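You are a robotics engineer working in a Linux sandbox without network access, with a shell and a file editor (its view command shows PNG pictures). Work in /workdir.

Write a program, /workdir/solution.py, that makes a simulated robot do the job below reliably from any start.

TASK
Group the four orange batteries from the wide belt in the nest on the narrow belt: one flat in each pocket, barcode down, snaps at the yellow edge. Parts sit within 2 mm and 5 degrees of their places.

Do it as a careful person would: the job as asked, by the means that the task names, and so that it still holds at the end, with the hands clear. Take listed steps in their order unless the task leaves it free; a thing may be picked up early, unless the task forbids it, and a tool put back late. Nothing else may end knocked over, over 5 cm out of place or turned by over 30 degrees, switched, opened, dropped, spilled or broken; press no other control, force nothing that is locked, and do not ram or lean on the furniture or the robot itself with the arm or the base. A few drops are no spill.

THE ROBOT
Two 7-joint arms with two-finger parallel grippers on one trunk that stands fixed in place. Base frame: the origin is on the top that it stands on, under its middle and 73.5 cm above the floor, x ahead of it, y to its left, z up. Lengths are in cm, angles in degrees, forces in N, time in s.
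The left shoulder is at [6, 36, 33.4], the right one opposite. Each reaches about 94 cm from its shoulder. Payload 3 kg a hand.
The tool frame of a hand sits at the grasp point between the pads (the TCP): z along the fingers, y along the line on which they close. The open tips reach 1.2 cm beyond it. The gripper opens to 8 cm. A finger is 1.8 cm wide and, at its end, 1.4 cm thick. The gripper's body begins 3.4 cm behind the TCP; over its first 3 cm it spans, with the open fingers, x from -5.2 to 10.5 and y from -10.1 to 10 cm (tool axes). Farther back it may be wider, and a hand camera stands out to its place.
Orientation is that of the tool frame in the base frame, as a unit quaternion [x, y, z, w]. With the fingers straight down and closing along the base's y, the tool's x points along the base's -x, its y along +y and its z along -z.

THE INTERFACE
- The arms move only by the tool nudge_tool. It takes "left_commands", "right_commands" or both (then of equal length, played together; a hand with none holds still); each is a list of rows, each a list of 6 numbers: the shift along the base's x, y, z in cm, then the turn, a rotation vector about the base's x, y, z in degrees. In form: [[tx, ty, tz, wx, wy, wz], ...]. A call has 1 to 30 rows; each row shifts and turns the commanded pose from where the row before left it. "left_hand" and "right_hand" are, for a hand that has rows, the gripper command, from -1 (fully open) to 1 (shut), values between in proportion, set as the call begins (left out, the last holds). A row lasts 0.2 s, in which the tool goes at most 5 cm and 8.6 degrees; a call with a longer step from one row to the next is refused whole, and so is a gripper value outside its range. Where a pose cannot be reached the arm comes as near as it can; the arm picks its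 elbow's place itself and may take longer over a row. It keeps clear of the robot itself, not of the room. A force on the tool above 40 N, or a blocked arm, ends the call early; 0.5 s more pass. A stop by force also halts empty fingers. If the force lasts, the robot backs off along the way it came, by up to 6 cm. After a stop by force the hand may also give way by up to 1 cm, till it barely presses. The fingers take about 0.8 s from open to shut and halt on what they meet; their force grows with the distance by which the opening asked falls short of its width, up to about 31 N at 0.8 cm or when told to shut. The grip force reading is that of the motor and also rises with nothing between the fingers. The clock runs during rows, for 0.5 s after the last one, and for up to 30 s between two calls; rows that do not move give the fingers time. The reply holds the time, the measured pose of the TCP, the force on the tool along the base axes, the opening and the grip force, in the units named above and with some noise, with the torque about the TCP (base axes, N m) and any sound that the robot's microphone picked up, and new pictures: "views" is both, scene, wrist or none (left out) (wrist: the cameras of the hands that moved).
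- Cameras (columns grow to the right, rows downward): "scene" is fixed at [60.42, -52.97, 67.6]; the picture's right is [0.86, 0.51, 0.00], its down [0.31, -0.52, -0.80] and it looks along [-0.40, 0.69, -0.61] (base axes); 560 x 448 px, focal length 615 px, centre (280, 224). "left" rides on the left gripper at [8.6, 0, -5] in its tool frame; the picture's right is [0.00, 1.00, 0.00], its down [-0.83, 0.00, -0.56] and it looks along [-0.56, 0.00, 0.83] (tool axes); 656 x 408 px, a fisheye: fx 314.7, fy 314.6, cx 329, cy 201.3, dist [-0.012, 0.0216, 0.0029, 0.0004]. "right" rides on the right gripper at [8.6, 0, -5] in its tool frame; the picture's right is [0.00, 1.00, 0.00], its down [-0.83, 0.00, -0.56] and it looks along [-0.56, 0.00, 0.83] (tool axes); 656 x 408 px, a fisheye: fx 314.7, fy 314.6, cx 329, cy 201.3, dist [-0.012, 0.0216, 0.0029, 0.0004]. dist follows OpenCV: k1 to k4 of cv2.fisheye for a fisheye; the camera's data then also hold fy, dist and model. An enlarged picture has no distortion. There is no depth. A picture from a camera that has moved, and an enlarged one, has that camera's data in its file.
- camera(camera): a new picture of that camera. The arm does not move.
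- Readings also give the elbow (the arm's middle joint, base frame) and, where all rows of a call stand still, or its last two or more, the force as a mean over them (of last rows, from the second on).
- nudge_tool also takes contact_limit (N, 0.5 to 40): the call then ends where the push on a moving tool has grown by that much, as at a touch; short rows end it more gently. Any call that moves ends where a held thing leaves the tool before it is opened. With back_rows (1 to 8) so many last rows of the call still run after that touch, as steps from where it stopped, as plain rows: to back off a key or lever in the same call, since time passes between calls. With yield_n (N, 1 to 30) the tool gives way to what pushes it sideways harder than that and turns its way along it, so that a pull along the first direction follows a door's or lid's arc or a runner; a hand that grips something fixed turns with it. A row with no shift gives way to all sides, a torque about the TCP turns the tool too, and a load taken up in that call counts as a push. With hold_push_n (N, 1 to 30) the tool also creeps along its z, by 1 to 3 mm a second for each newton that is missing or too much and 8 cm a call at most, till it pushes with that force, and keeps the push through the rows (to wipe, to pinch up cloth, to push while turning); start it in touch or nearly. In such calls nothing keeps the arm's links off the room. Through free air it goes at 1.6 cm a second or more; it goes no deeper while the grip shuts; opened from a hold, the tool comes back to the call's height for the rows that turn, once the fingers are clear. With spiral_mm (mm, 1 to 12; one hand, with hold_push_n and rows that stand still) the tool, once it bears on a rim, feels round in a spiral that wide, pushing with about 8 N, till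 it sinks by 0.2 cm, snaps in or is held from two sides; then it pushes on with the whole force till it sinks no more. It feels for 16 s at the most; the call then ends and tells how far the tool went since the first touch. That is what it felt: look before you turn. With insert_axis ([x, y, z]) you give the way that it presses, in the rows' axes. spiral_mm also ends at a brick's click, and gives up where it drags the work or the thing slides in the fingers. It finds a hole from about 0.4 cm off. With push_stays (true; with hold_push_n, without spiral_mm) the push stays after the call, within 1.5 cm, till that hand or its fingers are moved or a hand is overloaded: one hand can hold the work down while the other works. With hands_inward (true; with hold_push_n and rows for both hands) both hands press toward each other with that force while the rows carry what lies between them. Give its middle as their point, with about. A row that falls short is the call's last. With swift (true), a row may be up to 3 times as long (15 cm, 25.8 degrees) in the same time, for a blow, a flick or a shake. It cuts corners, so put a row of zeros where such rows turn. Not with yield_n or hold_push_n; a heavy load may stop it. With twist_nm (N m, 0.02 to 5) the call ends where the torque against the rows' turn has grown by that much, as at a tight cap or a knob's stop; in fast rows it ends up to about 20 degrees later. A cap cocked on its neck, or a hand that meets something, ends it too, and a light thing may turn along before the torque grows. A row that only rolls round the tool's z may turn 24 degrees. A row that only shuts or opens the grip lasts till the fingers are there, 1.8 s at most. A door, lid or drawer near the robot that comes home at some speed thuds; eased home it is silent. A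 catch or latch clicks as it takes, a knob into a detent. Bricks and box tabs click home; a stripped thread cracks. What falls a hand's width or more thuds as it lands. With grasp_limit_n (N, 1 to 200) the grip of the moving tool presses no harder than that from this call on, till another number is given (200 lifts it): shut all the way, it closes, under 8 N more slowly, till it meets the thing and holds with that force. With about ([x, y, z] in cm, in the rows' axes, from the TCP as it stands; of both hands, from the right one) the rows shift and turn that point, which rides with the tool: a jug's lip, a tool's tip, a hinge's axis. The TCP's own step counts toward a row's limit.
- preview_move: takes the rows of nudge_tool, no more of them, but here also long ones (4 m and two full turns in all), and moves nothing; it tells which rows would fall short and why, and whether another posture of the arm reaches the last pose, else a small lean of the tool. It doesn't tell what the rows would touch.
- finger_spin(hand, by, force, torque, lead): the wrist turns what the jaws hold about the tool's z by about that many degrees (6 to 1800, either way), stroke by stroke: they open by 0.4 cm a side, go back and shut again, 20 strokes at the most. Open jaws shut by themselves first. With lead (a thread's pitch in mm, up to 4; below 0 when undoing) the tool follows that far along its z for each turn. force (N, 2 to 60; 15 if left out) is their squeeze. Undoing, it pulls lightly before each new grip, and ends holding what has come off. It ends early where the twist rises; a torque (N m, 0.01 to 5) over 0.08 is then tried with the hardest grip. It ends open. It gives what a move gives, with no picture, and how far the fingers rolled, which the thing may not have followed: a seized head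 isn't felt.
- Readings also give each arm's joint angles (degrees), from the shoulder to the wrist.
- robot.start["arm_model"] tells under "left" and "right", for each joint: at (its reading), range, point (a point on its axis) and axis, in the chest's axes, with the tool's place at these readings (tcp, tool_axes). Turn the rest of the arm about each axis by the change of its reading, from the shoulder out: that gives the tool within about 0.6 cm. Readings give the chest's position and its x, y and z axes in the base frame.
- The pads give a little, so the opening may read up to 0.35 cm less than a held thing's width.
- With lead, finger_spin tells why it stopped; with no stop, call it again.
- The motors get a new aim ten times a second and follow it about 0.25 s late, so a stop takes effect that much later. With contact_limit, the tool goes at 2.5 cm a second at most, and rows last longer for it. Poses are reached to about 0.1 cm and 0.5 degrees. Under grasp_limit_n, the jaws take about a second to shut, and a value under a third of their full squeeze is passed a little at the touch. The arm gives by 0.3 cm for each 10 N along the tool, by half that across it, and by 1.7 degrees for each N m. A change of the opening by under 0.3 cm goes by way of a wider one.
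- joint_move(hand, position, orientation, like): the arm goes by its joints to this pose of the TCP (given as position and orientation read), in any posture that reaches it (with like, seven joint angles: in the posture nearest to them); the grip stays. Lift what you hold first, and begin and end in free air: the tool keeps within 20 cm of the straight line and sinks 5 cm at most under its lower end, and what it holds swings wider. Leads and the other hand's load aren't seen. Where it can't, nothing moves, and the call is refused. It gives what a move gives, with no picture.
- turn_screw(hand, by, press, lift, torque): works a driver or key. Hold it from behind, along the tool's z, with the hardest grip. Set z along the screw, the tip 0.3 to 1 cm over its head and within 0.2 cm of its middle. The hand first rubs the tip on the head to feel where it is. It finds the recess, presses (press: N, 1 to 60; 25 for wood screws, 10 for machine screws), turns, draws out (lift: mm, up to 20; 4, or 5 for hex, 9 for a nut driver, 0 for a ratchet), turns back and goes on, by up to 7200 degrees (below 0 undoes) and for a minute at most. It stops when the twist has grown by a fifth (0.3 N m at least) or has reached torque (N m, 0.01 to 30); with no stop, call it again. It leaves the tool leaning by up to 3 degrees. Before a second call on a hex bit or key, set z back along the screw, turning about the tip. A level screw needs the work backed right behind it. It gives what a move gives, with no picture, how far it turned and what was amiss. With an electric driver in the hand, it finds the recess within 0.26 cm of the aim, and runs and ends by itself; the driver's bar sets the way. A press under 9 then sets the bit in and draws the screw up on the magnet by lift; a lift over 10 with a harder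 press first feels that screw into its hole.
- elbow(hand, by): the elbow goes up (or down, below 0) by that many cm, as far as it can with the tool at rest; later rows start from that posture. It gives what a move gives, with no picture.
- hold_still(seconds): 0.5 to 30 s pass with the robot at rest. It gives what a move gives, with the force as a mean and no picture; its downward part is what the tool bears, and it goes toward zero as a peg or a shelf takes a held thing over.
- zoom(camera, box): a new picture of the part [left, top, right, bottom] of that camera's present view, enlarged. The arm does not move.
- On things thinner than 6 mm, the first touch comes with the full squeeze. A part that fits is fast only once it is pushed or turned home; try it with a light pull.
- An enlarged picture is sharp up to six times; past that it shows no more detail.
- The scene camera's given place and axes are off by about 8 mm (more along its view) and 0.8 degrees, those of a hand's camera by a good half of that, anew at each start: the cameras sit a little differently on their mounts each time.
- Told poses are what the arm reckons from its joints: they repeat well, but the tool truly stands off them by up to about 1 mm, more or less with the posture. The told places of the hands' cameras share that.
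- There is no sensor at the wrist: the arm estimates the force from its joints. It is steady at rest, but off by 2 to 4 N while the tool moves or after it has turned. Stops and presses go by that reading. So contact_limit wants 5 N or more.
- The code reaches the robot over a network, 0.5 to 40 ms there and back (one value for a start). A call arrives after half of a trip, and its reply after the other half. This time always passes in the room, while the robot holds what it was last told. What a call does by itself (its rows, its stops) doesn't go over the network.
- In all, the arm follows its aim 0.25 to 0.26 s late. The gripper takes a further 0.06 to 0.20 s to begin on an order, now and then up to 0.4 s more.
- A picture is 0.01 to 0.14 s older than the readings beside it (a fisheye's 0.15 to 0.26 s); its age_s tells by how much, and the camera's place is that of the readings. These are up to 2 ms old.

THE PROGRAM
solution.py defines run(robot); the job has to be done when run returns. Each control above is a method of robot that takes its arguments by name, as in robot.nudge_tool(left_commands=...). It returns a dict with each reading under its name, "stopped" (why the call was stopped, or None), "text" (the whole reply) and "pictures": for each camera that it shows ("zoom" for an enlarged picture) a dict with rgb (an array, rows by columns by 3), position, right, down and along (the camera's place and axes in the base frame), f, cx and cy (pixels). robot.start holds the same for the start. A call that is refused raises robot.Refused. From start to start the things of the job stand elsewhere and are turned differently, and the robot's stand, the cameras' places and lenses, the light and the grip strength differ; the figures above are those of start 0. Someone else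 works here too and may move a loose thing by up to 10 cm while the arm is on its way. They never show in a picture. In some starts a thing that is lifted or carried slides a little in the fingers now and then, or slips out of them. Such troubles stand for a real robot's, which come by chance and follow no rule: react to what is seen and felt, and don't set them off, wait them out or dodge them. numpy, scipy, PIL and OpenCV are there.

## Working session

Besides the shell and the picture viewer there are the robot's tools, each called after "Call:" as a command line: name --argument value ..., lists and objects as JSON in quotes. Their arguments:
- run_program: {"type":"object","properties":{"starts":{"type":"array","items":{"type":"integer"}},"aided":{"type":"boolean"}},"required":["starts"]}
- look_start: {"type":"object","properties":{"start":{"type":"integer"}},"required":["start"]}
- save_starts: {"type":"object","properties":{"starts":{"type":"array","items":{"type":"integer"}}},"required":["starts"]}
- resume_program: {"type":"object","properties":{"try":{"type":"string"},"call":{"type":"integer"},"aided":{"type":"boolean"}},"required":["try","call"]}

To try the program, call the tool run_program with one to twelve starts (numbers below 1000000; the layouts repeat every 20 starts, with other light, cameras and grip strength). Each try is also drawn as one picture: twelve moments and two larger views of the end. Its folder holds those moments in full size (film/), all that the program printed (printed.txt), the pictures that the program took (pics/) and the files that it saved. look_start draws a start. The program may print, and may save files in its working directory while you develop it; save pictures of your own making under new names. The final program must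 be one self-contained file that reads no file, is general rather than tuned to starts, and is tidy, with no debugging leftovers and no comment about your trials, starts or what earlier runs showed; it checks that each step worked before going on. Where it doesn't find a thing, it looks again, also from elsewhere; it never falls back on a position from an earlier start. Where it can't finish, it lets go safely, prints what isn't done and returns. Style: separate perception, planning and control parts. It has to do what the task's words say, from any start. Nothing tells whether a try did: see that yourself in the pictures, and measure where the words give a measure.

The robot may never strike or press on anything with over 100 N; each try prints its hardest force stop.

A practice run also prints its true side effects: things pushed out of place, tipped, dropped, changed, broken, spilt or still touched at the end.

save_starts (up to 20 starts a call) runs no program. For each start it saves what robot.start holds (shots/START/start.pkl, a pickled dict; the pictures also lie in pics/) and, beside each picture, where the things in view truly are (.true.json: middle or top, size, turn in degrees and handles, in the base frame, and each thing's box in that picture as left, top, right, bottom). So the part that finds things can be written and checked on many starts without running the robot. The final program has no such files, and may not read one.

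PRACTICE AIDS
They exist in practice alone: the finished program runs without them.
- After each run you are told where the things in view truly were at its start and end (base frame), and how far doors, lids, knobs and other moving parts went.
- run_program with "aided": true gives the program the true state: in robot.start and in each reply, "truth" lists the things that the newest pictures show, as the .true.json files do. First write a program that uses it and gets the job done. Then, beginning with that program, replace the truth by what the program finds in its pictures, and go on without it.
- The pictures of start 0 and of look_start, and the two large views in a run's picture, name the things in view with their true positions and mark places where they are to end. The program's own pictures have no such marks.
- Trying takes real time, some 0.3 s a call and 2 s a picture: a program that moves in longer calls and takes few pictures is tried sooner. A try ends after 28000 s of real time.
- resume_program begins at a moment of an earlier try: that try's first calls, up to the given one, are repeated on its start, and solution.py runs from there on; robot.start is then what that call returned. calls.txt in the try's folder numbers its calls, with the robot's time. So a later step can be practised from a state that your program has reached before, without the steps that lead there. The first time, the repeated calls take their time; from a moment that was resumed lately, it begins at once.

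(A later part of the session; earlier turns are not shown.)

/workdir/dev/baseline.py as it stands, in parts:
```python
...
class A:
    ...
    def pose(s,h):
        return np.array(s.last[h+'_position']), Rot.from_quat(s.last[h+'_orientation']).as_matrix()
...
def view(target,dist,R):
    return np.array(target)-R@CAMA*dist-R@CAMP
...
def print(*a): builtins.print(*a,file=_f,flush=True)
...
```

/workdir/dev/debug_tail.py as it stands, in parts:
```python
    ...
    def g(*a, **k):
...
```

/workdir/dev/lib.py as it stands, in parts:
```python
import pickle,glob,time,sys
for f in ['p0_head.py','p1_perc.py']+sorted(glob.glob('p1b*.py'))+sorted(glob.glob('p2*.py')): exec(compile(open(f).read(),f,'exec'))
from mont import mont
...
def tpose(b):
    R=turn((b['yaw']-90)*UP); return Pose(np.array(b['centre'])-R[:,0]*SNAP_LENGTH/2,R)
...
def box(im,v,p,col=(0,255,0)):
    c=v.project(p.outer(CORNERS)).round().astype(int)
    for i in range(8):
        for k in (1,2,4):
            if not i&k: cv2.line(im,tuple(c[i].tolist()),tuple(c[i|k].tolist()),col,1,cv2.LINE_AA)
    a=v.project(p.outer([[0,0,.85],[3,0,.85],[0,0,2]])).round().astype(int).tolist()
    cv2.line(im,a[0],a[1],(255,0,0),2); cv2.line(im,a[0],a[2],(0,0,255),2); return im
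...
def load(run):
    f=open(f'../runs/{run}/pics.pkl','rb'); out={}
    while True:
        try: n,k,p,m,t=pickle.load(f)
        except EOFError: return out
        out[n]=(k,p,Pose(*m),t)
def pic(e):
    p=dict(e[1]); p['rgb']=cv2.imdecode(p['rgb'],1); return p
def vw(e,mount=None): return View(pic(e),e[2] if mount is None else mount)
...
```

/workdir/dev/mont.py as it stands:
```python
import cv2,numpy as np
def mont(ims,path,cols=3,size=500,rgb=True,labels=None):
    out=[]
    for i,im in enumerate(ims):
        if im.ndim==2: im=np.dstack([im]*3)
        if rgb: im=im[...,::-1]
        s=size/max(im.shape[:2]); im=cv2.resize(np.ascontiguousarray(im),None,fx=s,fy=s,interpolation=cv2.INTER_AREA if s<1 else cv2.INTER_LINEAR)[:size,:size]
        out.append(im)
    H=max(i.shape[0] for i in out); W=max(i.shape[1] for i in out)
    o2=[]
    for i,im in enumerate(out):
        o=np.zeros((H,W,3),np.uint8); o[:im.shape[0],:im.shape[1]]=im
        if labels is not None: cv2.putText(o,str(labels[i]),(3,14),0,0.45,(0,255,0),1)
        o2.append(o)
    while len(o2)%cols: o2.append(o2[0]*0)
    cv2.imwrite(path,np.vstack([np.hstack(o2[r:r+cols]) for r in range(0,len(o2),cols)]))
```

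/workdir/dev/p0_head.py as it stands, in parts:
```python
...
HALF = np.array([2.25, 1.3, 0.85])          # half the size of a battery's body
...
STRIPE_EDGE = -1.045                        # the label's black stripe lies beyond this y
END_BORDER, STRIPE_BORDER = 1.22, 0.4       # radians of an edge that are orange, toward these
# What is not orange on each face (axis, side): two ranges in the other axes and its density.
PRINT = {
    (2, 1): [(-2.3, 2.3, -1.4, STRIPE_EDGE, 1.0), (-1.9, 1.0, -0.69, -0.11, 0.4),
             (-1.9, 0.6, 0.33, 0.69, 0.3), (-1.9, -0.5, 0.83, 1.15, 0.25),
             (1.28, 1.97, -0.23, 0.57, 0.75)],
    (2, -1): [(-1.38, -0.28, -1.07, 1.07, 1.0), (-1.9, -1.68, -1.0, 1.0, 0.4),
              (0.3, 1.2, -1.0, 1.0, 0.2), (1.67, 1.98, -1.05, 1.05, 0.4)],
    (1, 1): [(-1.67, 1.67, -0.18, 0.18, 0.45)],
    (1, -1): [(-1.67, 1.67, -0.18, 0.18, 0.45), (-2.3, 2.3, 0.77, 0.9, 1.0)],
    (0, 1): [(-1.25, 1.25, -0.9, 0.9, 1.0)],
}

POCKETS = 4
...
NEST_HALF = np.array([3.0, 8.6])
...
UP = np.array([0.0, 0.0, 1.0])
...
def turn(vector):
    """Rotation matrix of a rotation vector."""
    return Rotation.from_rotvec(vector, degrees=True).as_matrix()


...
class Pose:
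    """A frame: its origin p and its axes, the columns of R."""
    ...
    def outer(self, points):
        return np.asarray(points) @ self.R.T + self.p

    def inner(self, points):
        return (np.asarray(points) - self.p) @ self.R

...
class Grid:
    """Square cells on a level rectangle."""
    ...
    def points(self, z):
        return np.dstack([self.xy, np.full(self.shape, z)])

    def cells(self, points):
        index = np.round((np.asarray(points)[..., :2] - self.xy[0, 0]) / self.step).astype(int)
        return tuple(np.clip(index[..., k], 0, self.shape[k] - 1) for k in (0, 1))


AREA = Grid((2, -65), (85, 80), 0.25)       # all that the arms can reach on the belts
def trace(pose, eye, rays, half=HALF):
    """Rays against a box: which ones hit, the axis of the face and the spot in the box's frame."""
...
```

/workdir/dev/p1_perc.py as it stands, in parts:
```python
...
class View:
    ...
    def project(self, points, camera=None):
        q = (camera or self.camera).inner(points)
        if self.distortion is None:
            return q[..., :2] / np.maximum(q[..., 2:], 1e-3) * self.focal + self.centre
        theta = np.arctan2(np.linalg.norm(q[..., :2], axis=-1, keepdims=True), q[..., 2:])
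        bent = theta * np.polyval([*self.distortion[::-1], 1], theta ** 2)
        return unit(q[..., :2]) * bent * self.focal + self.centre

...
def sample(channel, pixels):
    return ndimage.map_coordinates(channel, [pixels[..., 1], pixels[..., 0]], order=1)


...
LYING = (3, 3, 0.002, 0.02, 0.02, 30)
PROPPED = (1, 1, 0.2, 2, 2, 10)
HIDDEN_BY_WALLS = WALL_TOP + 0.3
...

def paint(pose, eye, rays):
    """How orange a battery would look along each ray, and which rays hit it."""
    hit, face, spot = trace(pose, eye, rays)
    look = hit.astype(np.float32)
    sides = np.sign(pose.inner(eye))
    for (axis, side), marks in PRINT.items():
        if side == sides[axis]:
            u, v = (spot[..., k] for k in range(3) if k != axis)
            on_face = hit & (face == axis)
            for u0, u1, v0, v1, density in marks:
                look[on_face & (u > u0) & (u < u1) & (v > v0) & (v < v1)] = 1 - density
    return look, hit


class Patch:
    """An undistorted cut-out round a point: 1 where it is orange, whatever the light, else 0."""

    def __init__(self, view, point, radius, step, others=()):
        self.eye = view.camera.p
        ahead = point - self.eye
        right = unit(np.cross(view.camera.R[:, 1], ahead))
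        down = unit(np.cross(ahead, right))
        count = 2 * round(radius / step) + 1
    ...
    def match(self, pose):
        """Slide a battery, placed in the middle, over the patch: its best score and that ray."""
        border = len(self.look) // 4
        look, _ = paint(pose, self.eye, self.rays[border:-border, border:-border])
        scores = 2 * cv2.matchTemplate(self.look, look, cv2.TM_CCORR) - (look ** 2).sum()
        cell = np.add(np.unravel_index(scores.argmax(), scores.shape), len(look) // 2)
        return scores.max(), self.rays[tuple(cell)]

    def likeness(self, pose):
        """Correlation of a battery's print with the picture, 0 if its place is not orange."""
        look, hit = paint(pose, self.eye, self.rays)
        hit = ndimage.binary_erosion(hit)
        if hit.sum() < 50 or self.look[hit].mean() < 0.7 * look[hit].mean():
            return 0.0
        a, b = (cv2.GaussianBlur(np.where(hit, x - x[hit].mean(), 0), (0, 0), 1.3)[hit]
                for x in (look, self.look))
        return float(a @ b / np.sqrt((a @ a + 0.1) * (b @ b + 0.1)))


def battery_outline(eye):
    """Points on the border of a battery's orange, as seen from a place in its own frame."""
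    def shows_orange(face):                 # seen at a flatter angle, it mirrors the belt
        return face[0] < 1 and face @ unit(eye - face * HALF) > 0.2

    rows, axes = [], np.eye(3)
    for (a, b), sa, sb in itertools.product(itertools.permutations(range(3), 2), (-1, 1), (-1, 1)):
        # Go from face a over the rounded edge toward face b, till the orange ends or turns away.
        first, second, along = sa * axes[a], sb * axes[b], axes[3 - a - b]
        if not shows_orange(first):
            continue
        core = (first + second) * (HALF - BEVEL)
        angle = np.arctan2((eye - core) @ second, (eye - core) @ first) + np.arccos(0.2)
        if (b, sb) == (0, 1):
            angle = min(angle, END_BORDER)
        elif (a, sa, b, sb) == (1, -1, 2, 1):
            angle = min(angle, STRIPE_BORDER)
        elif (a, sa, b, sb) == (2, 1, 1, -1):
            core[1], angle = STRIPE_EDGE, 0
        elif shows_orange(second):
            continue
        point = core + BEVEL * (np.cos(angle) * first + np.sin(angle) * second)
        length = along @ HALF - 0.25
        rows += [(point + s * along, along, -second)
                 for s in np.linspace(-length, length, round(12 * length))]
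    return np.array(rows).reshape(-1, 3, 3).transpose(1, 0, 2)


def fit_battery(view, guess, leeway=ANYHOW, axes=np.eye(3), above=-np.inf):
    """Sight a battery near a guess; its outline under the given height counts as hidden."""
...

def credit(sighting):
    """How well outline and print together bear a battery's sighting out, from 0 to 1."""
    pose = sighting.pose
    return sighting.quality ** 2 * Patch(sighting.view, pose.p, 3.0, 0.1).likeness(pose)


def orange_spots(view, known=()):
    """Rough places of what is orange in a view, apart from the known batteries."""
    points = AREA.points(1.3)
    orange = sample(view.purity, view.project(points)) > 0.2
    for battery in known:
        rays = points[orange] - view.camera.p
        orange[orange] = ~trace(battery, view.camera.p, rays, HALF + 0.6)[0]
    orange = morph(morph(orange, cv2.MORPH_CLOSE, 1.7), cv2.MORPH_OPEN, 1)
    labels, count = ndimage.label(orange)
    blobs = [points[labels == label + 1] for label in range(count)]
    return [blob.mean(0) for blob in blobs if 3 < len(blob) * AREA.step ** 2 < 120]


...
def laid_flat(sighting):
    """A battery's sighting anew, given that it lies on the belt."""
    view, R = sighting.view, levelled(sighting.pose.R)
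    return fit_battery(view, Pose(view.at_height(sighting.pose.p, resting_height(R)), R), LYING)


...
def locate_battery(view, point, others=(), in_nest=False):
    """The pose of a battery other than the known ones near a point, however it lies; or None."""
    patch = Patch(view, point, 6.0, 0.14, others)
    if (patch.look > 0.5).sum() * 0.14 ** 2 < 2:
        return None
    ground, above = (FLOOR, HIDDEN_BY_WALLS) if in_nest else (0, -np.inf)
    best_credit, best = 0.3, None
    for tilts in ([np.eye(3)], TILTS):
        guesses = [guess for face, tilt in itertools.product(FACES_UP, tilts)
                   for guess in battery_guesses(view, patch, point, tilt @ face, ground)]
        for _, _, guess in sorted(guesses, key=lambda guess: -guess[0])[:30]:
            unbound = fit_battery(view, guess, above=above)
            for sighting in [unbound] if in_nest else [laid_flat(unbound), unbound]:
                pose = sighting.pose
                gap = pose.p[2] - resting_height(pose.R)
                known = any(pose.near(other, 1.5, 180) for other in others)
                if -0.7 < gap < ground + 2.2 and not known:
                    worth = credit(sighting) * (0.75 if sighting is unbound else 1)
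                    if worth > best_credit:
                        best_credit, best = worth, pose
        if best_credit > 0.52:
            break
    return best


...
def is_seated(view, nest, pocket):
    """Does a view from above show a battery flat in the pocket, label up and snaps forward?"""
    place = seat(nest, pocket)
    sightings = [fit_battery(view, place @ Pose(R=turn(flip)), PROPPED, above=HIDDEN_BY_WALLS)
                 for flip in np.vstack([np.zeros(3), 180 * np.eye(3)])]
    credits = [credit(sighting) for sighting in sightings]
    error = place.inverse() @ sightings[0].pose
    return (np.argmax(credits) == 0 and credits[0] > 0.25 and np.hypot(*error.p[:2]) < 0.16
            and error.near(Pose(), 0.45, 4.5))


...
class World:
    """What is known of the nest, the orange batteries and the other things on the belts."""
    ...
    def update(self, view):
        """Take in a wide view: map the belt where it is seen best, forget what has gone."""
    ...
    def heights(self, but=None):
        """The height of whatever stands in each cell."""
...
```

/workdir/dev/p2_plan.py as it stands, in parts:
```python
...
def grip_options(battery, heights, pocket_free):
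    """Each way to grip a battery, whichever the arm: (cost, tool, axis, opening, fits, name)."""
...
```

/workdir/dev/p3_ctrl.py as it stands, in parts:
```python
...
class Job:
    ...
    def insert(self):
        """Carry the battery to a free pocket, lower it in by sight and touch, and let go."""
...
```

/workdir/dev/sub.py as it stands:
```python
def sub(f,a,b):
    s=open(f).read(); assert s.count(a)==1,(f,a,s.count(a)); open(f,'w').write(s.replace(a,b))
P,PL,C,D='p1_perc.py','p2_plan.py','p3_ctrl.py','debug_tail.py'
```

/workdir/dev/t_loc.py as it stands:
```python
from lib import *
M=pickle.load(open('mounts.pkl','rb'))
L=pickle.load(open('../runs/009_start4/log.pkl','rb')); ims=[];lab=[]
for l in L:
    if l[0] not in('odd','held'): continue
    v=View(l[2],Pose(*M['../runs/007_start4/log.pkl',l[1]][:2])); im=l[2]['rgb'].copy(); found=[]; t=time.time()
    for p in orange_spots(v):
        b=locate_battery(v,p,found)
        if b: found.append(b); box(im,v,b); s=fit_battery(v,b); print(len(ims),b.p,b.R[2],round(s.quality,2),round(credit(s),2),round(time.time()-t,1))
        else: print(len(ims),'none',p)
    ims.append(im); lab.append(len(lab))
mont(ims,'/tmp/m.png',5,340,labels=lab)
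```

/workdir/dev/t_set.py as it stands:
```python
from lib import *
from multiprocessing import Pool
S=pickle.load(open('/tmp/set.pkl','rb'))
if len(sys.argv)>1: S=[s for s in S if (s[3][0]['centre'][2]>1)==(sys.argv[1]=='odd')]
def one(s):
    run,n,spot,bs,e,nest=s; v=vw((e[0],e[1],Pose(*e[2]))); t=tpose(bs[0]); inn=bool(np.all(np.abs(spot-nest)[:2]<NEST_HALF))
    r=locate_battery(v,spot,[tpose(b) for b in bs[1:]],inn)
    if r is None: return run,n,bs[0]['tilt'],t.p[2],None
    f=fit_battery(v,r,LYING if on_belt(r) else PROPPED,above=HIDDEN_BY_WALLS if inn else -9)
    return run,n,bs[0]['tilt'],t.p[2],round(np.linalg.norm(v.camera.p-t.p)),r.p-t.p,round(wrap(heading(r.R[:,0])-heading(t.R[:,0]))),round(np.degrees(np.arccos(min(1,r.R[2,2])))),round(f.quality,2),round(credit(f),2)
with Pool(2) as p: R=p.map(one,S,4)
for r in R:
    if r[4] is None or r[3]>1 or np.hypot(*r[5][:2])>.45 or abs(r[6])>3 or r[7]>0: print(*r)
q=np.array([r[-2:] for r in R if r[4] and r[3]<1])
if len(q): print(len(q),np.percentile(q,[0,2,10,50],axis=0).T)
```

```bash
cd /workdir/dev; cat > t_b.py <<'EOF'
from lib import *
S=pickle.load(open('/tmp/set.pkl','rb')); ims=[]; lab=[]
for run,n,spot,bs,e,nest in S:
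    if f'{run}/{n}' not in sys.argv[1:]: continue
    e=(e[0],e[1],Pose(*e[2])); v=vw(e); t=tpose(bs[0]); inn=bool(np.all(np.abs(spot-nest)[:2]<NEST_HALF)); ab=HIDDEN_BY_WALLS if inn else -9
    r=locate_battery(v,spot,[tpose(b) for b in bs[1:]],inn); im=pic(e)['rgb'].copy()
    f=fit_battery(v,t,PROPPED if inn else LYING,above=ab); g=fit_battery(v,t@Pose(R=turn(180*UP)),PROPPED if inn else LYING,above=ab)
    print(run,n,'true',f.pose.p-t.p,round(f.quality,2),round(credit(f),2),'flip',round(g.quality,2),round(credit(g),2))
    if r: box(im,v,r)
    P=Patch(v,f.pose.p,3.0,0.1); lk,hit=paint(f.pose,P.eye,P.rays); W=Patch(v,spot,6.0,0.14,[tpose(b) for b in bs[1:]])
    ims+=[im,cv2.resize((255*np.dstack([P.look,lk,lk])).astype(np.uint8),(300,300),interpolation=0),cv2.resize((255*np.dstack([W.look]*3)).astype(np.uint8),(300,300),interpolation=0)]; lab+=[n]*3
mont(ims,'/tmp/m.png',6,300,labels=lab)
EOF
python t_b.py 012_start30/33 013_start38/33 014_start3/123 014_start3/187 014_start3/192 014_start3/566 014_start3/789 014_start6/106; grep -E "^ +(123|126) " ../runs/014_start3/mylog.txt | cut -c1-150
```

```text
012_start30 33 true [ 0.11 -0.02 -0.  ] 0.99 0.63 flip 0.49 0.08
013_start38 33 true [-0.17  0.04  0.  ] 0.94 0.2 flip 0.45 -0.01
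014_start3 123 true [ 0.03  0.04 -0.  ] 1.0 0.48 flip 0.97 0.56
014_start3 187 true [-0.12  0.    0.15] 0.99 0.42 flip 0.82 0.2
014_start3 192 true [-0.17  0.01  0.17] 0.99 0.65 flip 0.85 0.28
014_start3 566 true [-0.04  0.09 -0.  ] 1.0 0.33 flip 0.73 0.05
014_start3 789 true [ 0.03 -0.01 -0.  ] 1.0 0.75 flip 0.97 0.36
014_start6 106 true [-0.07 -0.03  0.05] 1.0 0.6 flip 0.71 -0.07
 123  162.0   locate_battery [[29.06 22.83  0.85]] -> <[29.03 23.09  0.85] yaw 172.7 z[-0. -0.  1.]> 0.6s
 123  162.0  ! approach Setback('a battery lies otherwise than before')
 123  162.0  > recover []
 123  162.0  choose_grip [] -> [<[29.03 23.09  0.85] yaw 172.7 z[-0. -0.  1.]>, Grip(['right', 7.0, 6.0, 1.0, -1.0, 0.0, 1.0] open 4.2 at [-0.  -0.   
 123  162.0  > approach [<[29.03 23.09  0.85] yaw 172.7 z[-0. -0.  1.]>, Grip(['right', 7.0, 6.0, 1.0, -1.0, 0.0, 1.0] open 4.2 at [-0.  -0.   1.2])]
 123  162.0   travel [<[29.03 23.09 11.55] yaw 172.7 z[-0.  0. -1.]>] -> True 0.0s
 126  164.6   locate_battery [[29.03 23.09  0.85]] -> <[29.04 23.09  0.85] yaw 172.7 z[-0. -0.  1.]> 0.6s
 126  164.6  > pick [<[29.04 23.09  0.85] yaw 172.7 z[-0. -0.  1.]>, Grip(['right', 7.0, 6.0, 1.0, -1.0, 0.0, 1.0] open 4.2 at [-0.  -0.   1.2])]
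```

View /tmp/m.png

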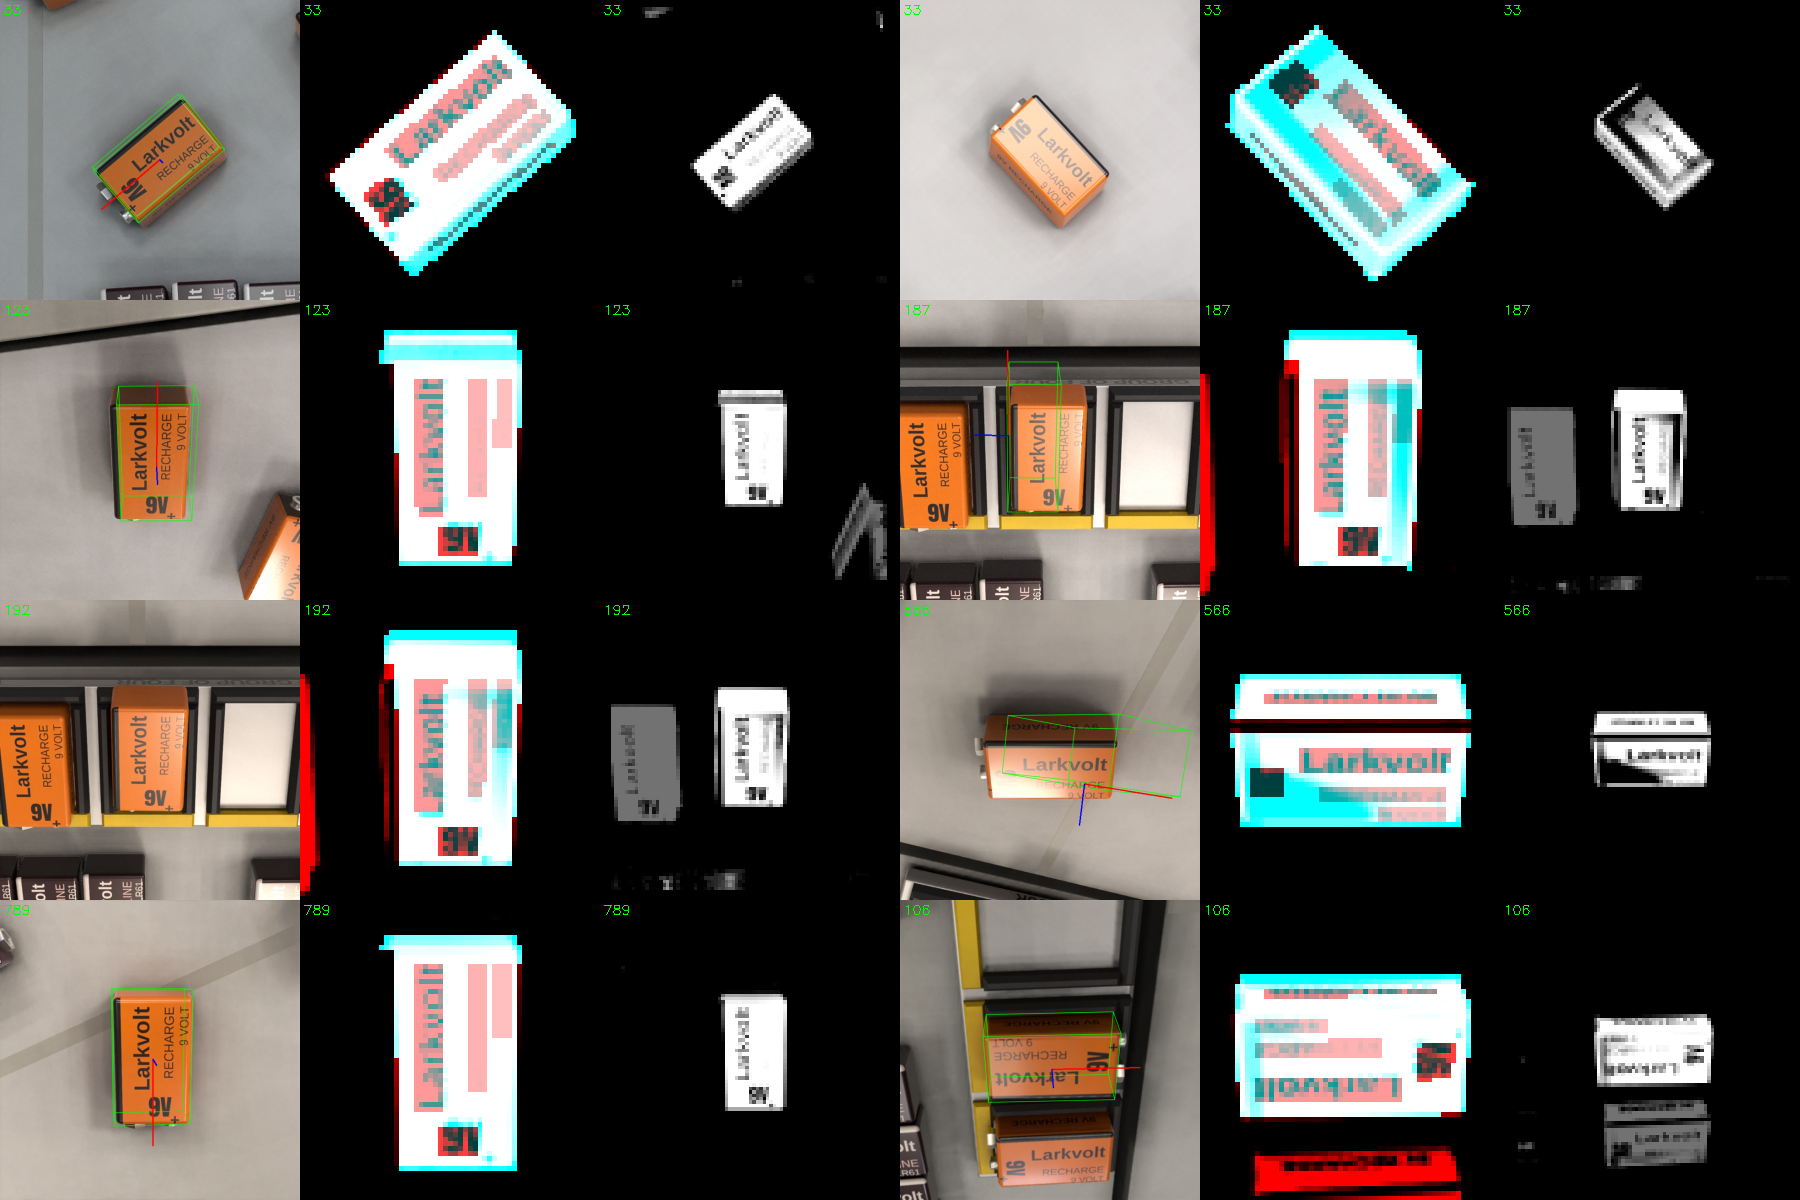

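```bash
cd /workdir/dev; cp p1_perc.py /tmp/p1_before_ink.py; cat > e4.py <<'EOF'
from sub import *
s=open(P).read(); a=s.index('def paint('); b=s.index('class Patch')
s=s[:a]+'''def ink(face, spots):
    """The share of the surface that is not orange at these spots of a face (axis, side)."""
    u, v = np.moveaxis(np.delete(spots, face[0], axis=-1), -1, 0)
    return sum((density * ((u > u0) & (u < u1) & (v > v0) & (v < v1))
                for u0, u1, v0, v1, density in PRINT.get(face, ())), 0 * u)


def paint(pose, eye, rays):
    """How orange a battery would look along each ray."""
    hit, axes, spots = trace(pose, eye, rays)
    look = np.zeros(hit.shape, np.float32)
    for face in enumerate(np.sign(pose.inner(eye))):
        on_face = hit & (axes == face[0])
        look[on_face] = 1 - ink(face, spots[on_face])
    return look


'''+s[b:]
a=s.index('    def likeness('); b=s.index('def battery_outline')
s=s[:a].rstrip()+'\n\n\n'+s[b:]
a=s.index('def credit('); b=s.index('def orange_spots')
s=s[:a]+'''def likeness(view, pose):
    """Correlation of a battery's print with the picture, face by face, whatever the glare."""
    eye, total, weights = pose.inner(view.camera.p), 0, 0.05
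    for axis, side in enumerate(np.sign(eye)):
        facing = (abs(eye[axis]) - HALF[axis]) / np.linalg.norm(eye)
        if axis == 0 or facing < 0.2:
            continue
        half = np.delete(HALF, axis) - 0.1
        spots = np.insert(Grid(-half, half, 0.05).xy, axis, side * HALF[axis], axis=-1)
        pixels = view.project(pose.outer(spots))
        light = sample(view.light, pixels) + 10
        dark = 1 - light / ndimage.grey_closing(light, 17)
        dark /= ndimage.maximum_filter(dark, 25) + 0.1
        model, seen = (ndimage.gaussian_filter(x, 2).ravel() for x in (ink((axis, side), spots), dark))
        (a, both), (_, b) = np.cov(model, seen)
        weight = half.prod() * facing ** 2
        total += weight * both / np.sqrt(a * b + 1e-7) * (sample(view.purity, pixels).mean() > 0.1)
        weights += weight
    return total / weights


def credit(sighting):
    """How well outline and print together bear a battery's sighting out, up to 1."""
    return sighting.quality ** 2 * likeness(sighting.view, sighting.pose)


'''+s[b:]
open(P,'w').write(s)
sub(P,"look, _ = paint(pose, self.eye","look = paint(pose, self.eye")
EOF
python e4.py; cat > t_c.py <<'EOF'
from lib import *
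from multiprocessing import Pool
S=pickle.load(open('/tmp/set.pkl','rb'))
def one(s):
    run,n,spot,bs,e,nest=s; v=vw((e[0],e[1],Pose(*e[2]))); t=tpose(bs[0]); inn=bool(np.all(np.abs(spot-nest)[:2]<NEST_HALF)); ab=HIDDEN_BY_WALLS if inn else -9
    out=[credit(fit_battery(v,t@Pose(R=turn(f)),PROPPED if inn else LYING,above=ab)) for f in np.vstack([np.zeros(3),180*np.eye(3)])]
    return run,n,bs[0]['tilt'],out[0],max(out[1:])
with Pool(2) as p: R=p.map(one,[s for s in S if s[3][0]['tilt']<6],4)
A=np.array([r[3:] for r in R]); print(np.percentile(A,[0,1,5,50,95,99,100],axis=0).T)
for r in sorted(R,key=lambda r:r[3]-r[4])[:8]: print(r[:3],np.array(r[3:]))
EOF
time python t_c.py
```

```text
[[ 0.67  0.77  0.79  0.88  0.9   0.91  0.92]
 [-0.07 -0.05 -0.03  0.28  0.54  0.58  0.6 ]]
('014_start3', 42, 0) [0.78 0.6 ]
('012_start31', 35, 0) [0.73 0.54]
('012_start23', 42, 0) [0.78 0.57]
('011_start2', 103, 0) [0.81 0.56]
('012_start23', 58, 0) [0.83 0.58]
('013_start45', 34, 0) [0.78 0.52]
('013_start42', 193, 0) [0.8  0.53]
('013_start42', 101, 0) [0.87 0.59]
real	0m19.704s
user	0m37.131s
sys	0m1.638s
```

```bash
cd /workdir/dev; cat > e5.py <<'EOF'
from sub import *
sub(P,"best_credit, best = 0.3, None\n    for tilts","best_credit, best = 0.45, None\n    for tilts")
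sub(P,"if best_credit > 0.52:","if best_credit > 0.7:")
sub(P,'''            for sighting in [unbound] if in_nest else [laid_flat(unbound), unbound]:
''','''            bound = fit_battery(view, guess, PROPPED, above=above) if in_nest else laid_flat(unbound)
            for sighting in (bound, unbound):
''')
sub(P,"(0.75 if sighting is unbound else 1)","(1 if in_nest or sighting is bound else 0.85)")
sub(P,"credits[0] > 0.25","credits[0] > 0.45")
EOF
python e5.py; time python t_set.py; python t_loc.py
```

```text
012_start26 185 0 2.0 24 [-0.13 -0.08  0.23] 0 1 1.0 0.91
014_start0 62 0 2.7 24 [-0.04  0.09 -0.03] 0 0 1.0 0.9
014_start0 67 0 2.7 19 [-0.04  0.1  -0.02] 0 0 0.96 0.82
014_start0 73 0 2.7 19 [-0.05  0.03 -0.  ] 0 1 1.0 0.87
014_start1 103 18 2.3 23 [ 0.02 -0.13  0.16] 0 19 1.0 0.85
014_start1 109 18 2.3 17 [ 0.08 -0.12  0.11] 0 20 1.0 0.9
014_start3 187 11 2.3 23 [-0.08 -0.    0.3 ] 0 13 1.0 0.89
014_start3 192 11 2.3 23 [-0.11  0.01  0.29] 0 12 1.0 0.88
014_start3 194 11 2.3 23 [-0.02  0.    0.1 ] 0 10 1.0 0.7
014_start3 614 11 2.3 18 [-0.07 -0.    0.19] 0 12 1.0 0.89
014_start3 626 10 2.3 18 [ 0.13 -0.06  0.24] 0 8 1.0 0.91
014_start3 638 10 2.3 18 [ 0.07 -0.    0.07] 1 9 1.0 0.82
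014_start3 789 0 0.9 18 [0.02 0.15 0.27] -1 10 1.0 0.9
014_start3 838 10 2.3 18 [0.01 0.02 0.21] 0 14 1.0 0.89
014_start3 850 10 2.3 18 [ 0.12 -0.03  0.23] 0 8 1.0 0.91
014_start3 862 10 2.3 18 [ 0.03 -0.01  0.09] -1 9 1.0 0.8
014_start3 865 10 2.3 18 [ 0.04 -0.01  0.09] -1 9 1.0 0.79
014_start4 155 5 2.2 24 [ 0.04 -0.1   0.32] 0 6 1.0 0.88
014_start4 161 5 2.2 18 [-0.16 -0.1   0.07] 0 5 1.0 0.81
014_start5 62 0 2.7 24 [0.11 0.04 0.06] 0 0 1.0 0.9
014_start5 68 0 2.7 19 [ 0.02  0.02 -0.05] 0 0 1.0 0.87
014_start6 87 3 2.1 24 [ 0.11 -0.02  0.26] 0 1 1.0 0.9
014_start6 92 3 2.1 19 [ 0.14 -0.06  0.2 ] 0 1 1.0 0.87
014_start6 98 3 2.1 18 [ 0.03 -0.04 -0.02] 0 3 1.0 0.67
014_start6 106 3 2.1 18 [-0.07 -0.03  0.06] 0 2 0.98 0.76
014_start7 138 17 2.4 23 [0.02 0.05 0.01] -1 17 1.0 0.87
014_start7 144 17 2.4 17 [ 0.04  0.03 -0.  ] -1 16 1.0 0.78
014_start8 102 25 2.4 24 [-0.13  0.06  0.22] 0 25 1.0 0.83
014_start8 108 25 2.4 18 [-0.03  0.01  0.03] 0 24 1.0 0.68
384 [[0.93 0.95 0.99 1.  ]
 [0.7  0.78 0.83 0.88]]
0 [34.19 -5.82  0.85] [ 0. -0.  1.] 1.0 0.84 0.5
2 [38.16 -5.71  1.3 ] [ 0.  1. -0.] 0.5 0.21 0.4
3 [38.05 -5.72  1.3 ] [ 0. -1. -0.] 0.99 0.79 0.6
4 [38.09 -5.73  1.3 ] [-0.  1. -0.] 1.0 0.92 0.5
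6 none [35.69 -5.39  1.3 ]
10 [30.6  -5.93  1.3 ] [-0. -1. -0.] 1.0 0.64 0.6
12 [37.91 -5.82  0.85] [ 0.  0. -1.] 1.0 0.54 2.8
13 [37.92 -5.85  0.85] [ 0.  0. -1.] 0.94 0.53 3.3
14 [37.92 -5.94  0.85] [ 0. -0. -1.] 1.0 0.6 3.0
15 [49.86 -6.81  2.15] [-0.61 -0.    0.79] 1.0 0.9 0.5
16 [49.87 -6.85  2.14] [-0.59  0.    0.81] 1.0 0.89 3.3
17 [49.85 -6.97  2.31] [-0.61 -0.    0.79] 1.0 0.83 0.6
18 [52.47  1.63  2.7 ] [-0.11 -0.07  0.99] 1.0 0.91 0.5
19 [52.5   1.59  2.35] [-0.19 -0.01  0.98] 0.96 0.73 3.4
20 [52.62  1.54  2.62] [-0.21 -0.01  0.98] 0.94 0.74 3.2
21 [38.18 -1.98  1.3 ] [ 0.  1. -0.] 0.52 0.2 0.5
22 [38.18 -2.03  1.3 ] [-0. -1. -0.] 0.95 0.62 0.6
23 [38.21 -1.96  1.3 ] [ 0. -1. -0.] 0.97 0.78 0.6
real	2m18.615s
user	4m30.314s
sys	0m1.126s
```

```bash
cd /workdir/dev; cat > e6.py <<'EOF'
from sub import *
sub(P,'''        light = sample(view.light, pixels) + 10
        dark = 1 - light / ndimage.grey_closing(light, 17)
''','''        light = sample(view.orange, pixels) + 10
        dark = 1 - light / ndimage.grey_closing(light, 27)
''')
EOF
python e6.py; python t_c.py; python t_loc.py
```

```text
[[ 0.4   0.75  0.8   0.88  0.9   0.9   0.91]
 [-0.07 -0.06 -0.03  0.29  0.57  0.6   0.6 ]]
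('014_start3', 566, 0) [0.4  0.25]
('013_start42', 101, 0) [0.83 0.6 ]
('013_start37', 31, 0) [0.82 0.59]
('013_start45', 34, 0) [0.8  0.56]
('012_start25', 34, 0) [0.79 0.55]
('014_start5', 34, 0) [0.8  0.55]
('012_start23', 58, 0) [0.83 0.58]
('012_start34', 35, 0) [0.81 0.56]
0 [34.19 -5.82  0.85] [ 0. -0.  1.] 1.0 0.89 0.5
2 [38.12 -5.71  1.3 ] [-0. -1. -0.] 1.0 0.62 0.4
3 [38.05 -5.72  1.3 ] [ 0. -1. -0.] 0.99 0.73 0.6
4 [38.05 -5.72  1.3 ] [-0. -1.  0.] 0.95 0.61 2.7
6 none [35.69 -5.39  1.3 ]
10 [30.6  -5.93  1.3 ] [-0. -1. -0.] 1.0 0.63 0.6
12 [37.91 -5.82  0.85] [ 0.  0. -1.] 1.0 0.94 0.5
13 [37.92 -5.85  0.85] [ 0.  0. -1.] 0.94 0.8 0.7
14 [37.92 -5.94  0.85] [ 0. -0. -1.] 1.0 0.96 0.6
15 [49.86 -6.81  2.15] [-0.61 -0.    0.79] 1.0 0.9 0.5
16 [49.87 -6.85  2.14] [-0.59  0.    0.81] 1.0 0.88 3.3
17 [49.85 -6.97  2.31] [-0.61 -0.    0.79] 1.0 0.83 0.6
18 [52.47  1.63  2.7 ] [-0.11 -0.07  0.99] 1.0 0.91 0.5
19 [52.5   1.59  2.35] [-0.19 -0.01  0.98] 0.96 0.72 3.3
20 [52.62  1.54  2.62] [-0.21 -0.01  0.98] 0.94 0.69 3.1
21 [38.18 -1.98  1.3 ] [-0.  1.  0.] 0.52 0.2 0.4
22 [38.18 -2.03  1.3 ] [-0. -1. -0.] 0.95 0.63 0.6
23 [38.21 -1.96  1.3 ] [ 0. -1. -0.] 0.97 0.67 0.5
```

View /tmp/m.png

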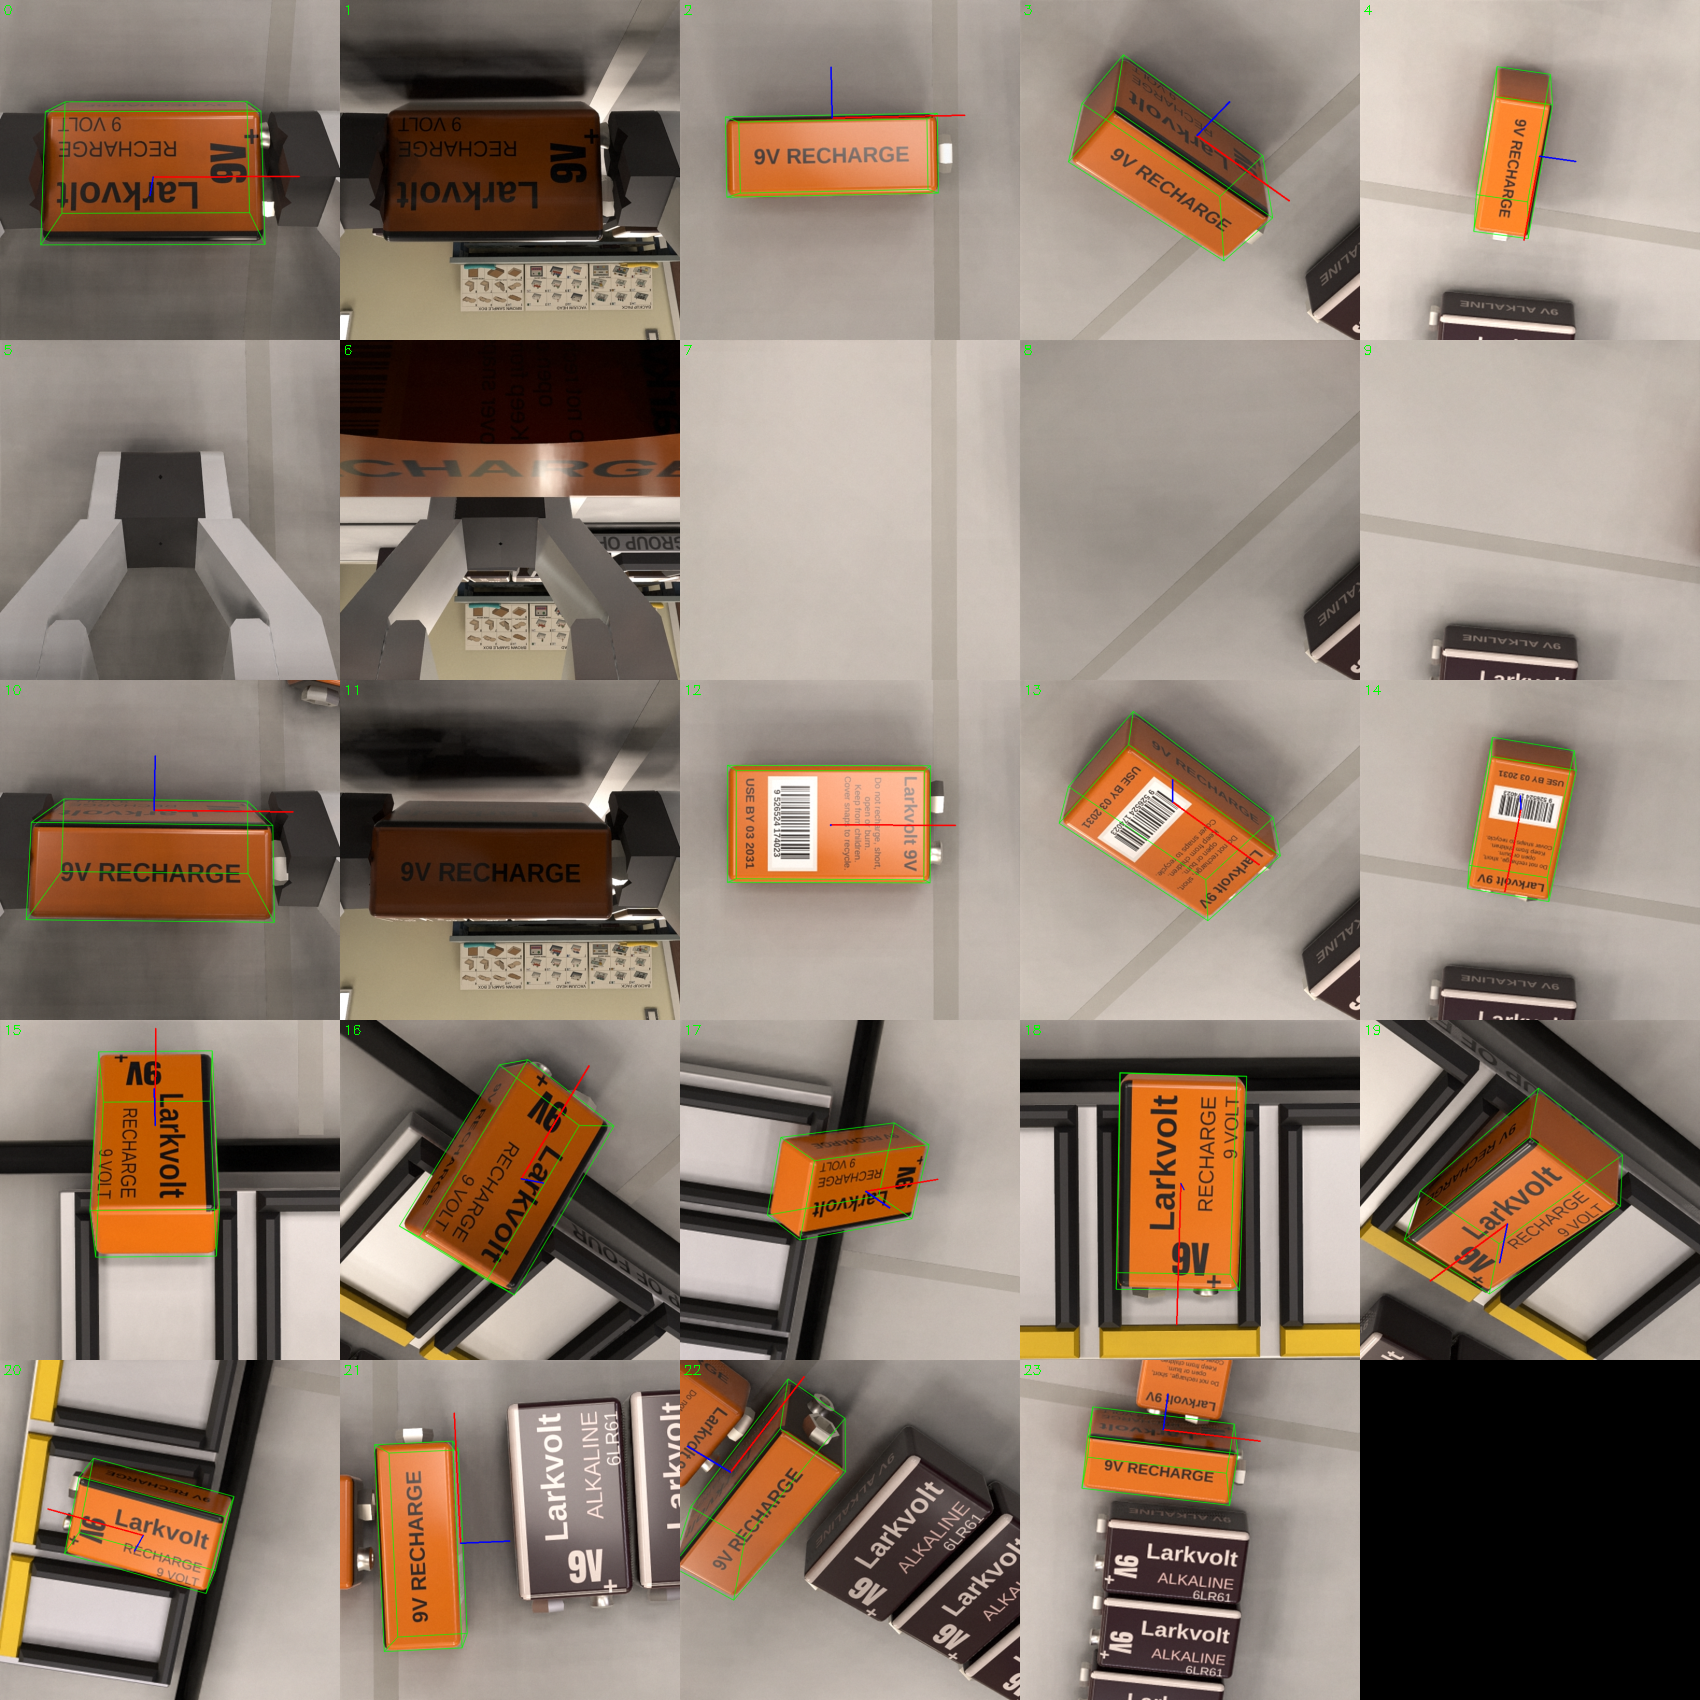

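```bash
cd /workdir/dev; cat > e7.py <<'EOF'
from sub import *
sub(P,'''        light = sample(view.orange, pixels) + 10
        dark = 1 - light / ndimage.grey_closing(light, 27)
''','''        light = sample(view.orange if (axis, side) == BARCODE else view.light, pixels) + 10
        dark = 1 - light / ndimage.grey_closing(light, 27)
''')
H='p0_head.py'
sub(H,'''# What is not orange on each face (axis, side): two ranges in the other axes and its density.
PRINT = {
    (2, 1): [(-2.3, 2.3, -1.4, STRIPE_EDGE, 1.0), (-1.9, 1.0, -0.69, -0.11, 0.4),
             (-1.9, 0.6, 0.33, 0.69, 0.3), (-1.9, -0.5, 0.83, 1.15, 0.25),
             (1.28, 1.97, -0.23, 0.57, 0.75)],
    (2, -1): [(-1.38, -0.28, -1.07, 1.07, 1.0), (-1.9, -1.68, -1.0, 1.0, 0.4),
              (0.3, 1.2, -1.0, 1.0, 0.2), (1.67, 1.98, -1.05, 1.05, 0.4)],
    (1, 1): [(-1.67, 1.67, -0.18, 0.18, 0.45)],
    (1, -1): [(-1.67, 1.67, -0.18, 0.18, 0.45), (-2.3, 2.3, 0.77, 0.9, 1.0)],
    (0, 1): [(-1.25, 1.25, -0.9, 0.9, 1.0)],
}
''','''# A face is an axis and a side.
LABEL, BARCODE, PLAIN_SIDE, STRIPE_SIDE, SNAPS = (2, 1), (2, -1), (1, 1), (1, -1), (0, 1)
# What is not orange on each face: two ranges in the other axes and its density.
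PRINT = {
    LABEL: [(-2.3, 2.3, -1.4, STRIPE_EDGE, 1.0), (-1.9, 1.0, -0.69, -0.11, 0.4),
            (-1.9, 0.6, 0.33, 0.69, 0.3), (-1.9, -0.5, 0.83, 1.15, 0.25),
            (1.28, 1.97, -0.23, 0.57, 0.75)],
    BARCODE: [(-1.38, -0.28, -1.07, 1.07, 1.0), (-1.9, -1.68, -1.0, 1.0, 0.4),
              (0.3, 1.2, -1.0, 1.0, 0.2), (1.67, 1.98, -1.05, 1.05, 0.4)],
    PLAIN_SIDE: [(-1.67, 1.67, -0.18, 0.18, 0.45)],
    STRIPE_SIDE: [(-1.67, 1.67, -0.18, 0.18, 0.45), (-2.3, 2.3, 0.72, 0.9, 1.0)],
    SNAPS: [(-1.25, 1.25, -0.9, 0.9, 1.0)],
}
''')
sub(P,"if (b, sb) == (0, 1):","if (b, sb) == SNAPS:")
sub(P,"elif (a, sa, b, sb) == (1, -1, 2, 1):","elif (a, sa, b, sb) == STRIPE_SIDE + LABEL:")
sub(P,"elif (a, sa, b, sb) == (2, 1, 1, -1):","elif (a, sa, b, sb) == LABEL + STRIPE_SIDE:")
EOF
python e7.py; python t_c.py; python t_loc.py; cat > t_d.py <<'EOF'
from lib import *
L=load('014_start3'); W=World(); W.nest=Pose([58.8,9.55,0]); W.filled={2,3}
b=Pose([57.9,7.5,2.35],turn([0,10,0])); W.loose=[b]; ims=[]
for n in sorted(L):
    if 'box' not in L[n][0] and n<640:
        W.update(vw(L[n]))
        if n in(613,625,637):
            h=W.heights(b); i,j=AREA.cells([58,8]); v=vw(L[n]); rgb=pic(L[n])['rgb']; px=v.project(AREA.points(0))[i-50:i+50,j-50:j+50]
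            ims+=[cv2.remap(rgb,px.astype(np.float32),None,1),np.dstack([(h[i-50:i+50,j-50:j+50]*80).astype(np.uint8)]*3)]
            print(n,[(round(o[0]),o[2],round(o[3],1),o[4]) for o in sorted(grip_options(b,h,True),key=lambda o:o[0])[:9]])
mont([cv2.resize(i,(400,400),interpolation=0) for i in ims],'/tmp/m.png',6,300)
EOF
python t_d.py; grep -E "^ +(617|618|629|630) " ../runs/014_start3/mylog.txt | cut -c1-150
```

```text
[[ 0.65  0.75  0.78  0.88  0.9   0.91  0.92]
 [-0.07 -0.06 -0.03  0.28  0.54  0.58  0.61]]
('014_start3', 42, 0) [0.76 0.61]
('012_start31', 35, 0) [0.73 0.54]
('012_start23', 42, 0) [0.77 0.58]
('011_start2', 103, 0) [0.8  0.56]
('012_start23', 58, 0) [0.83 0.58]
('013_start42', 193, 0) [0.79 0.53]
('013_start45', 34, 0) [0.78 0.52]
('013_start42', 101, 0) [0.85 0.59]
0 [34.19 -5.82  0.85] [ 0. -0.  1.] 1.0 0.85 0.5
2 [38.12 -5.71  1.3 ] [-0. -1. -0.] 1.0 0.9 0.4
3 [38.05 -5.72  1.3 ] [ 0. -1. -0.] 0.99 0.85 0.6
4 [38.09 -5.73  1.3 ] [-0.  1. -0.] 1.0 0.92 0.5
6 none [35.69 -5.39  1.3 ]
10 [30.63 -5.93  1.34] [ 0.01 -1.   -0.04] 1.0 0.7 2.6
12 [37.91 -5.82  0.85] [ 0.  0. -1.] 1.0 0.94 0.5
13 [37.92 -5.85  0.85] [ 0.  0. -1.] 0.94 0.84 0.6
14 [37.92 -5.94  0.85] [ 0. -0. -1.] 1.0 0.96 0.5
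15 [49.86 -6.81  2.15] [-0.61 -0.    0.79] 1.0 0.9 0.5
16 [49.87 -6.85  2.14] [-0.59  0.    0.81] 1.0 0.87 3.1
17 [49.85 -6.97  2.31] [-0.61 -0.01  0.79] 1.0 0.82 3.1
18 [52.47  1.63  2.7 ] [-0.11 -0.07  0.99] 1.0 0.91 0.5
19 [52.5   1.59  2.35] [-0.19 -0.01  0.98] 0.96 0.71 3.3
20 [52.62  1.54  2.62] [-0.21 -0.01  0.98] 0.94 0.73 3.3
21 [38.18 -2.02  1.3 ] [-0. -1.  0.] 1.0 0.93 0.5
22 [38.18 -2.03  1.3 ] [-0. -1. -0.] 0.95 0.81 0.6
23 [38.21 -1.96  1.3 ] [ 0. -1. -0.] 0.97 0.77 0.6
613 [(3, 1, np.float64(4.2), True), (3, 1, np.float64(4.2), True), (8, 1, np.float64(4.2), True), (14, 1, np.float64(4.2), True), (16, 1, np.float64(4.2), True), (20, 1, np.float64(4.2), True), (24, 1, np.float64(4.2), True), (33, 1, np.float64(4.2), True), (103, 1, np.float64(4.2), False)]
625 [(3, 1, np.float64(4.2), True), (3, 1, np.float64(4.2), True), (8, 1, np.float64(4.2), True), (14, 1, np.float64(4.2), True), (16, 1, np.float64(4.2), True), (20, 1, np.float64(4.2), True), (24, 1, np.float64(4.2), True), (33, 1, np.float64(4.2), True), (103, 1, np.float64(4.2), False)]
637 [(3, 1, np.float64(4.2), True), (3, 1, np.float64(4.2), True), (8, 1, np.float64(4.2), True), (14, 1, np.float64(4.2), True), (16, 1, np.float64(4.2), True), (20, 1, np.float64(4.2), True), (24, 1, np.float64(4.2), True), (33, 1, np.float64(4.2), True), (103, 1, np.float64(4.2), False)]
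 617  732.5   follow_battery [<[57.78  7.5   2.49] yaw -0.9 z[-0.2  -0.    0.98]>] -> <[57.8   7.54  2.4 ] yaw -0.9 z[-0.19 -0.01  0.98]> 0.0s
 618  735.0   nudge l 6 [ 0.02  0.05 -2.58 -0.09 -0.54 -0.07] at [57.82, 7.57, 4.01] miss [0.01 0.02 0.41] w 4.2 F [0.5, 1.8, 0.2] stopped in row 6 (l
 618  735.0  ! pick Setback('the fingers were stopped on their way down')
 618  735.0  > recover []
 629  747.9   follow_battery [<[57.96  7.45  2.51] yaw -0.2 z[-0.15 -0.01  0.99]>] -> <[57.95  7.41  2.41] yaw -0.1 z[-0.17 -0.    0.99]> 0.0s
 630  750.3   nudge l 6 [ 0.   -0.12 -2.55  0.3   0.9   0.02] at [57.91, 7.39, 4.07] miss [-0.02 -0.02  0.46] w 4.2 F [-1.2, 0.5, 2.2] stopped in row 
 630  750.3  ! pick Setback('the fingers were stopped on their way down')
 630  750.3  > recover []
```

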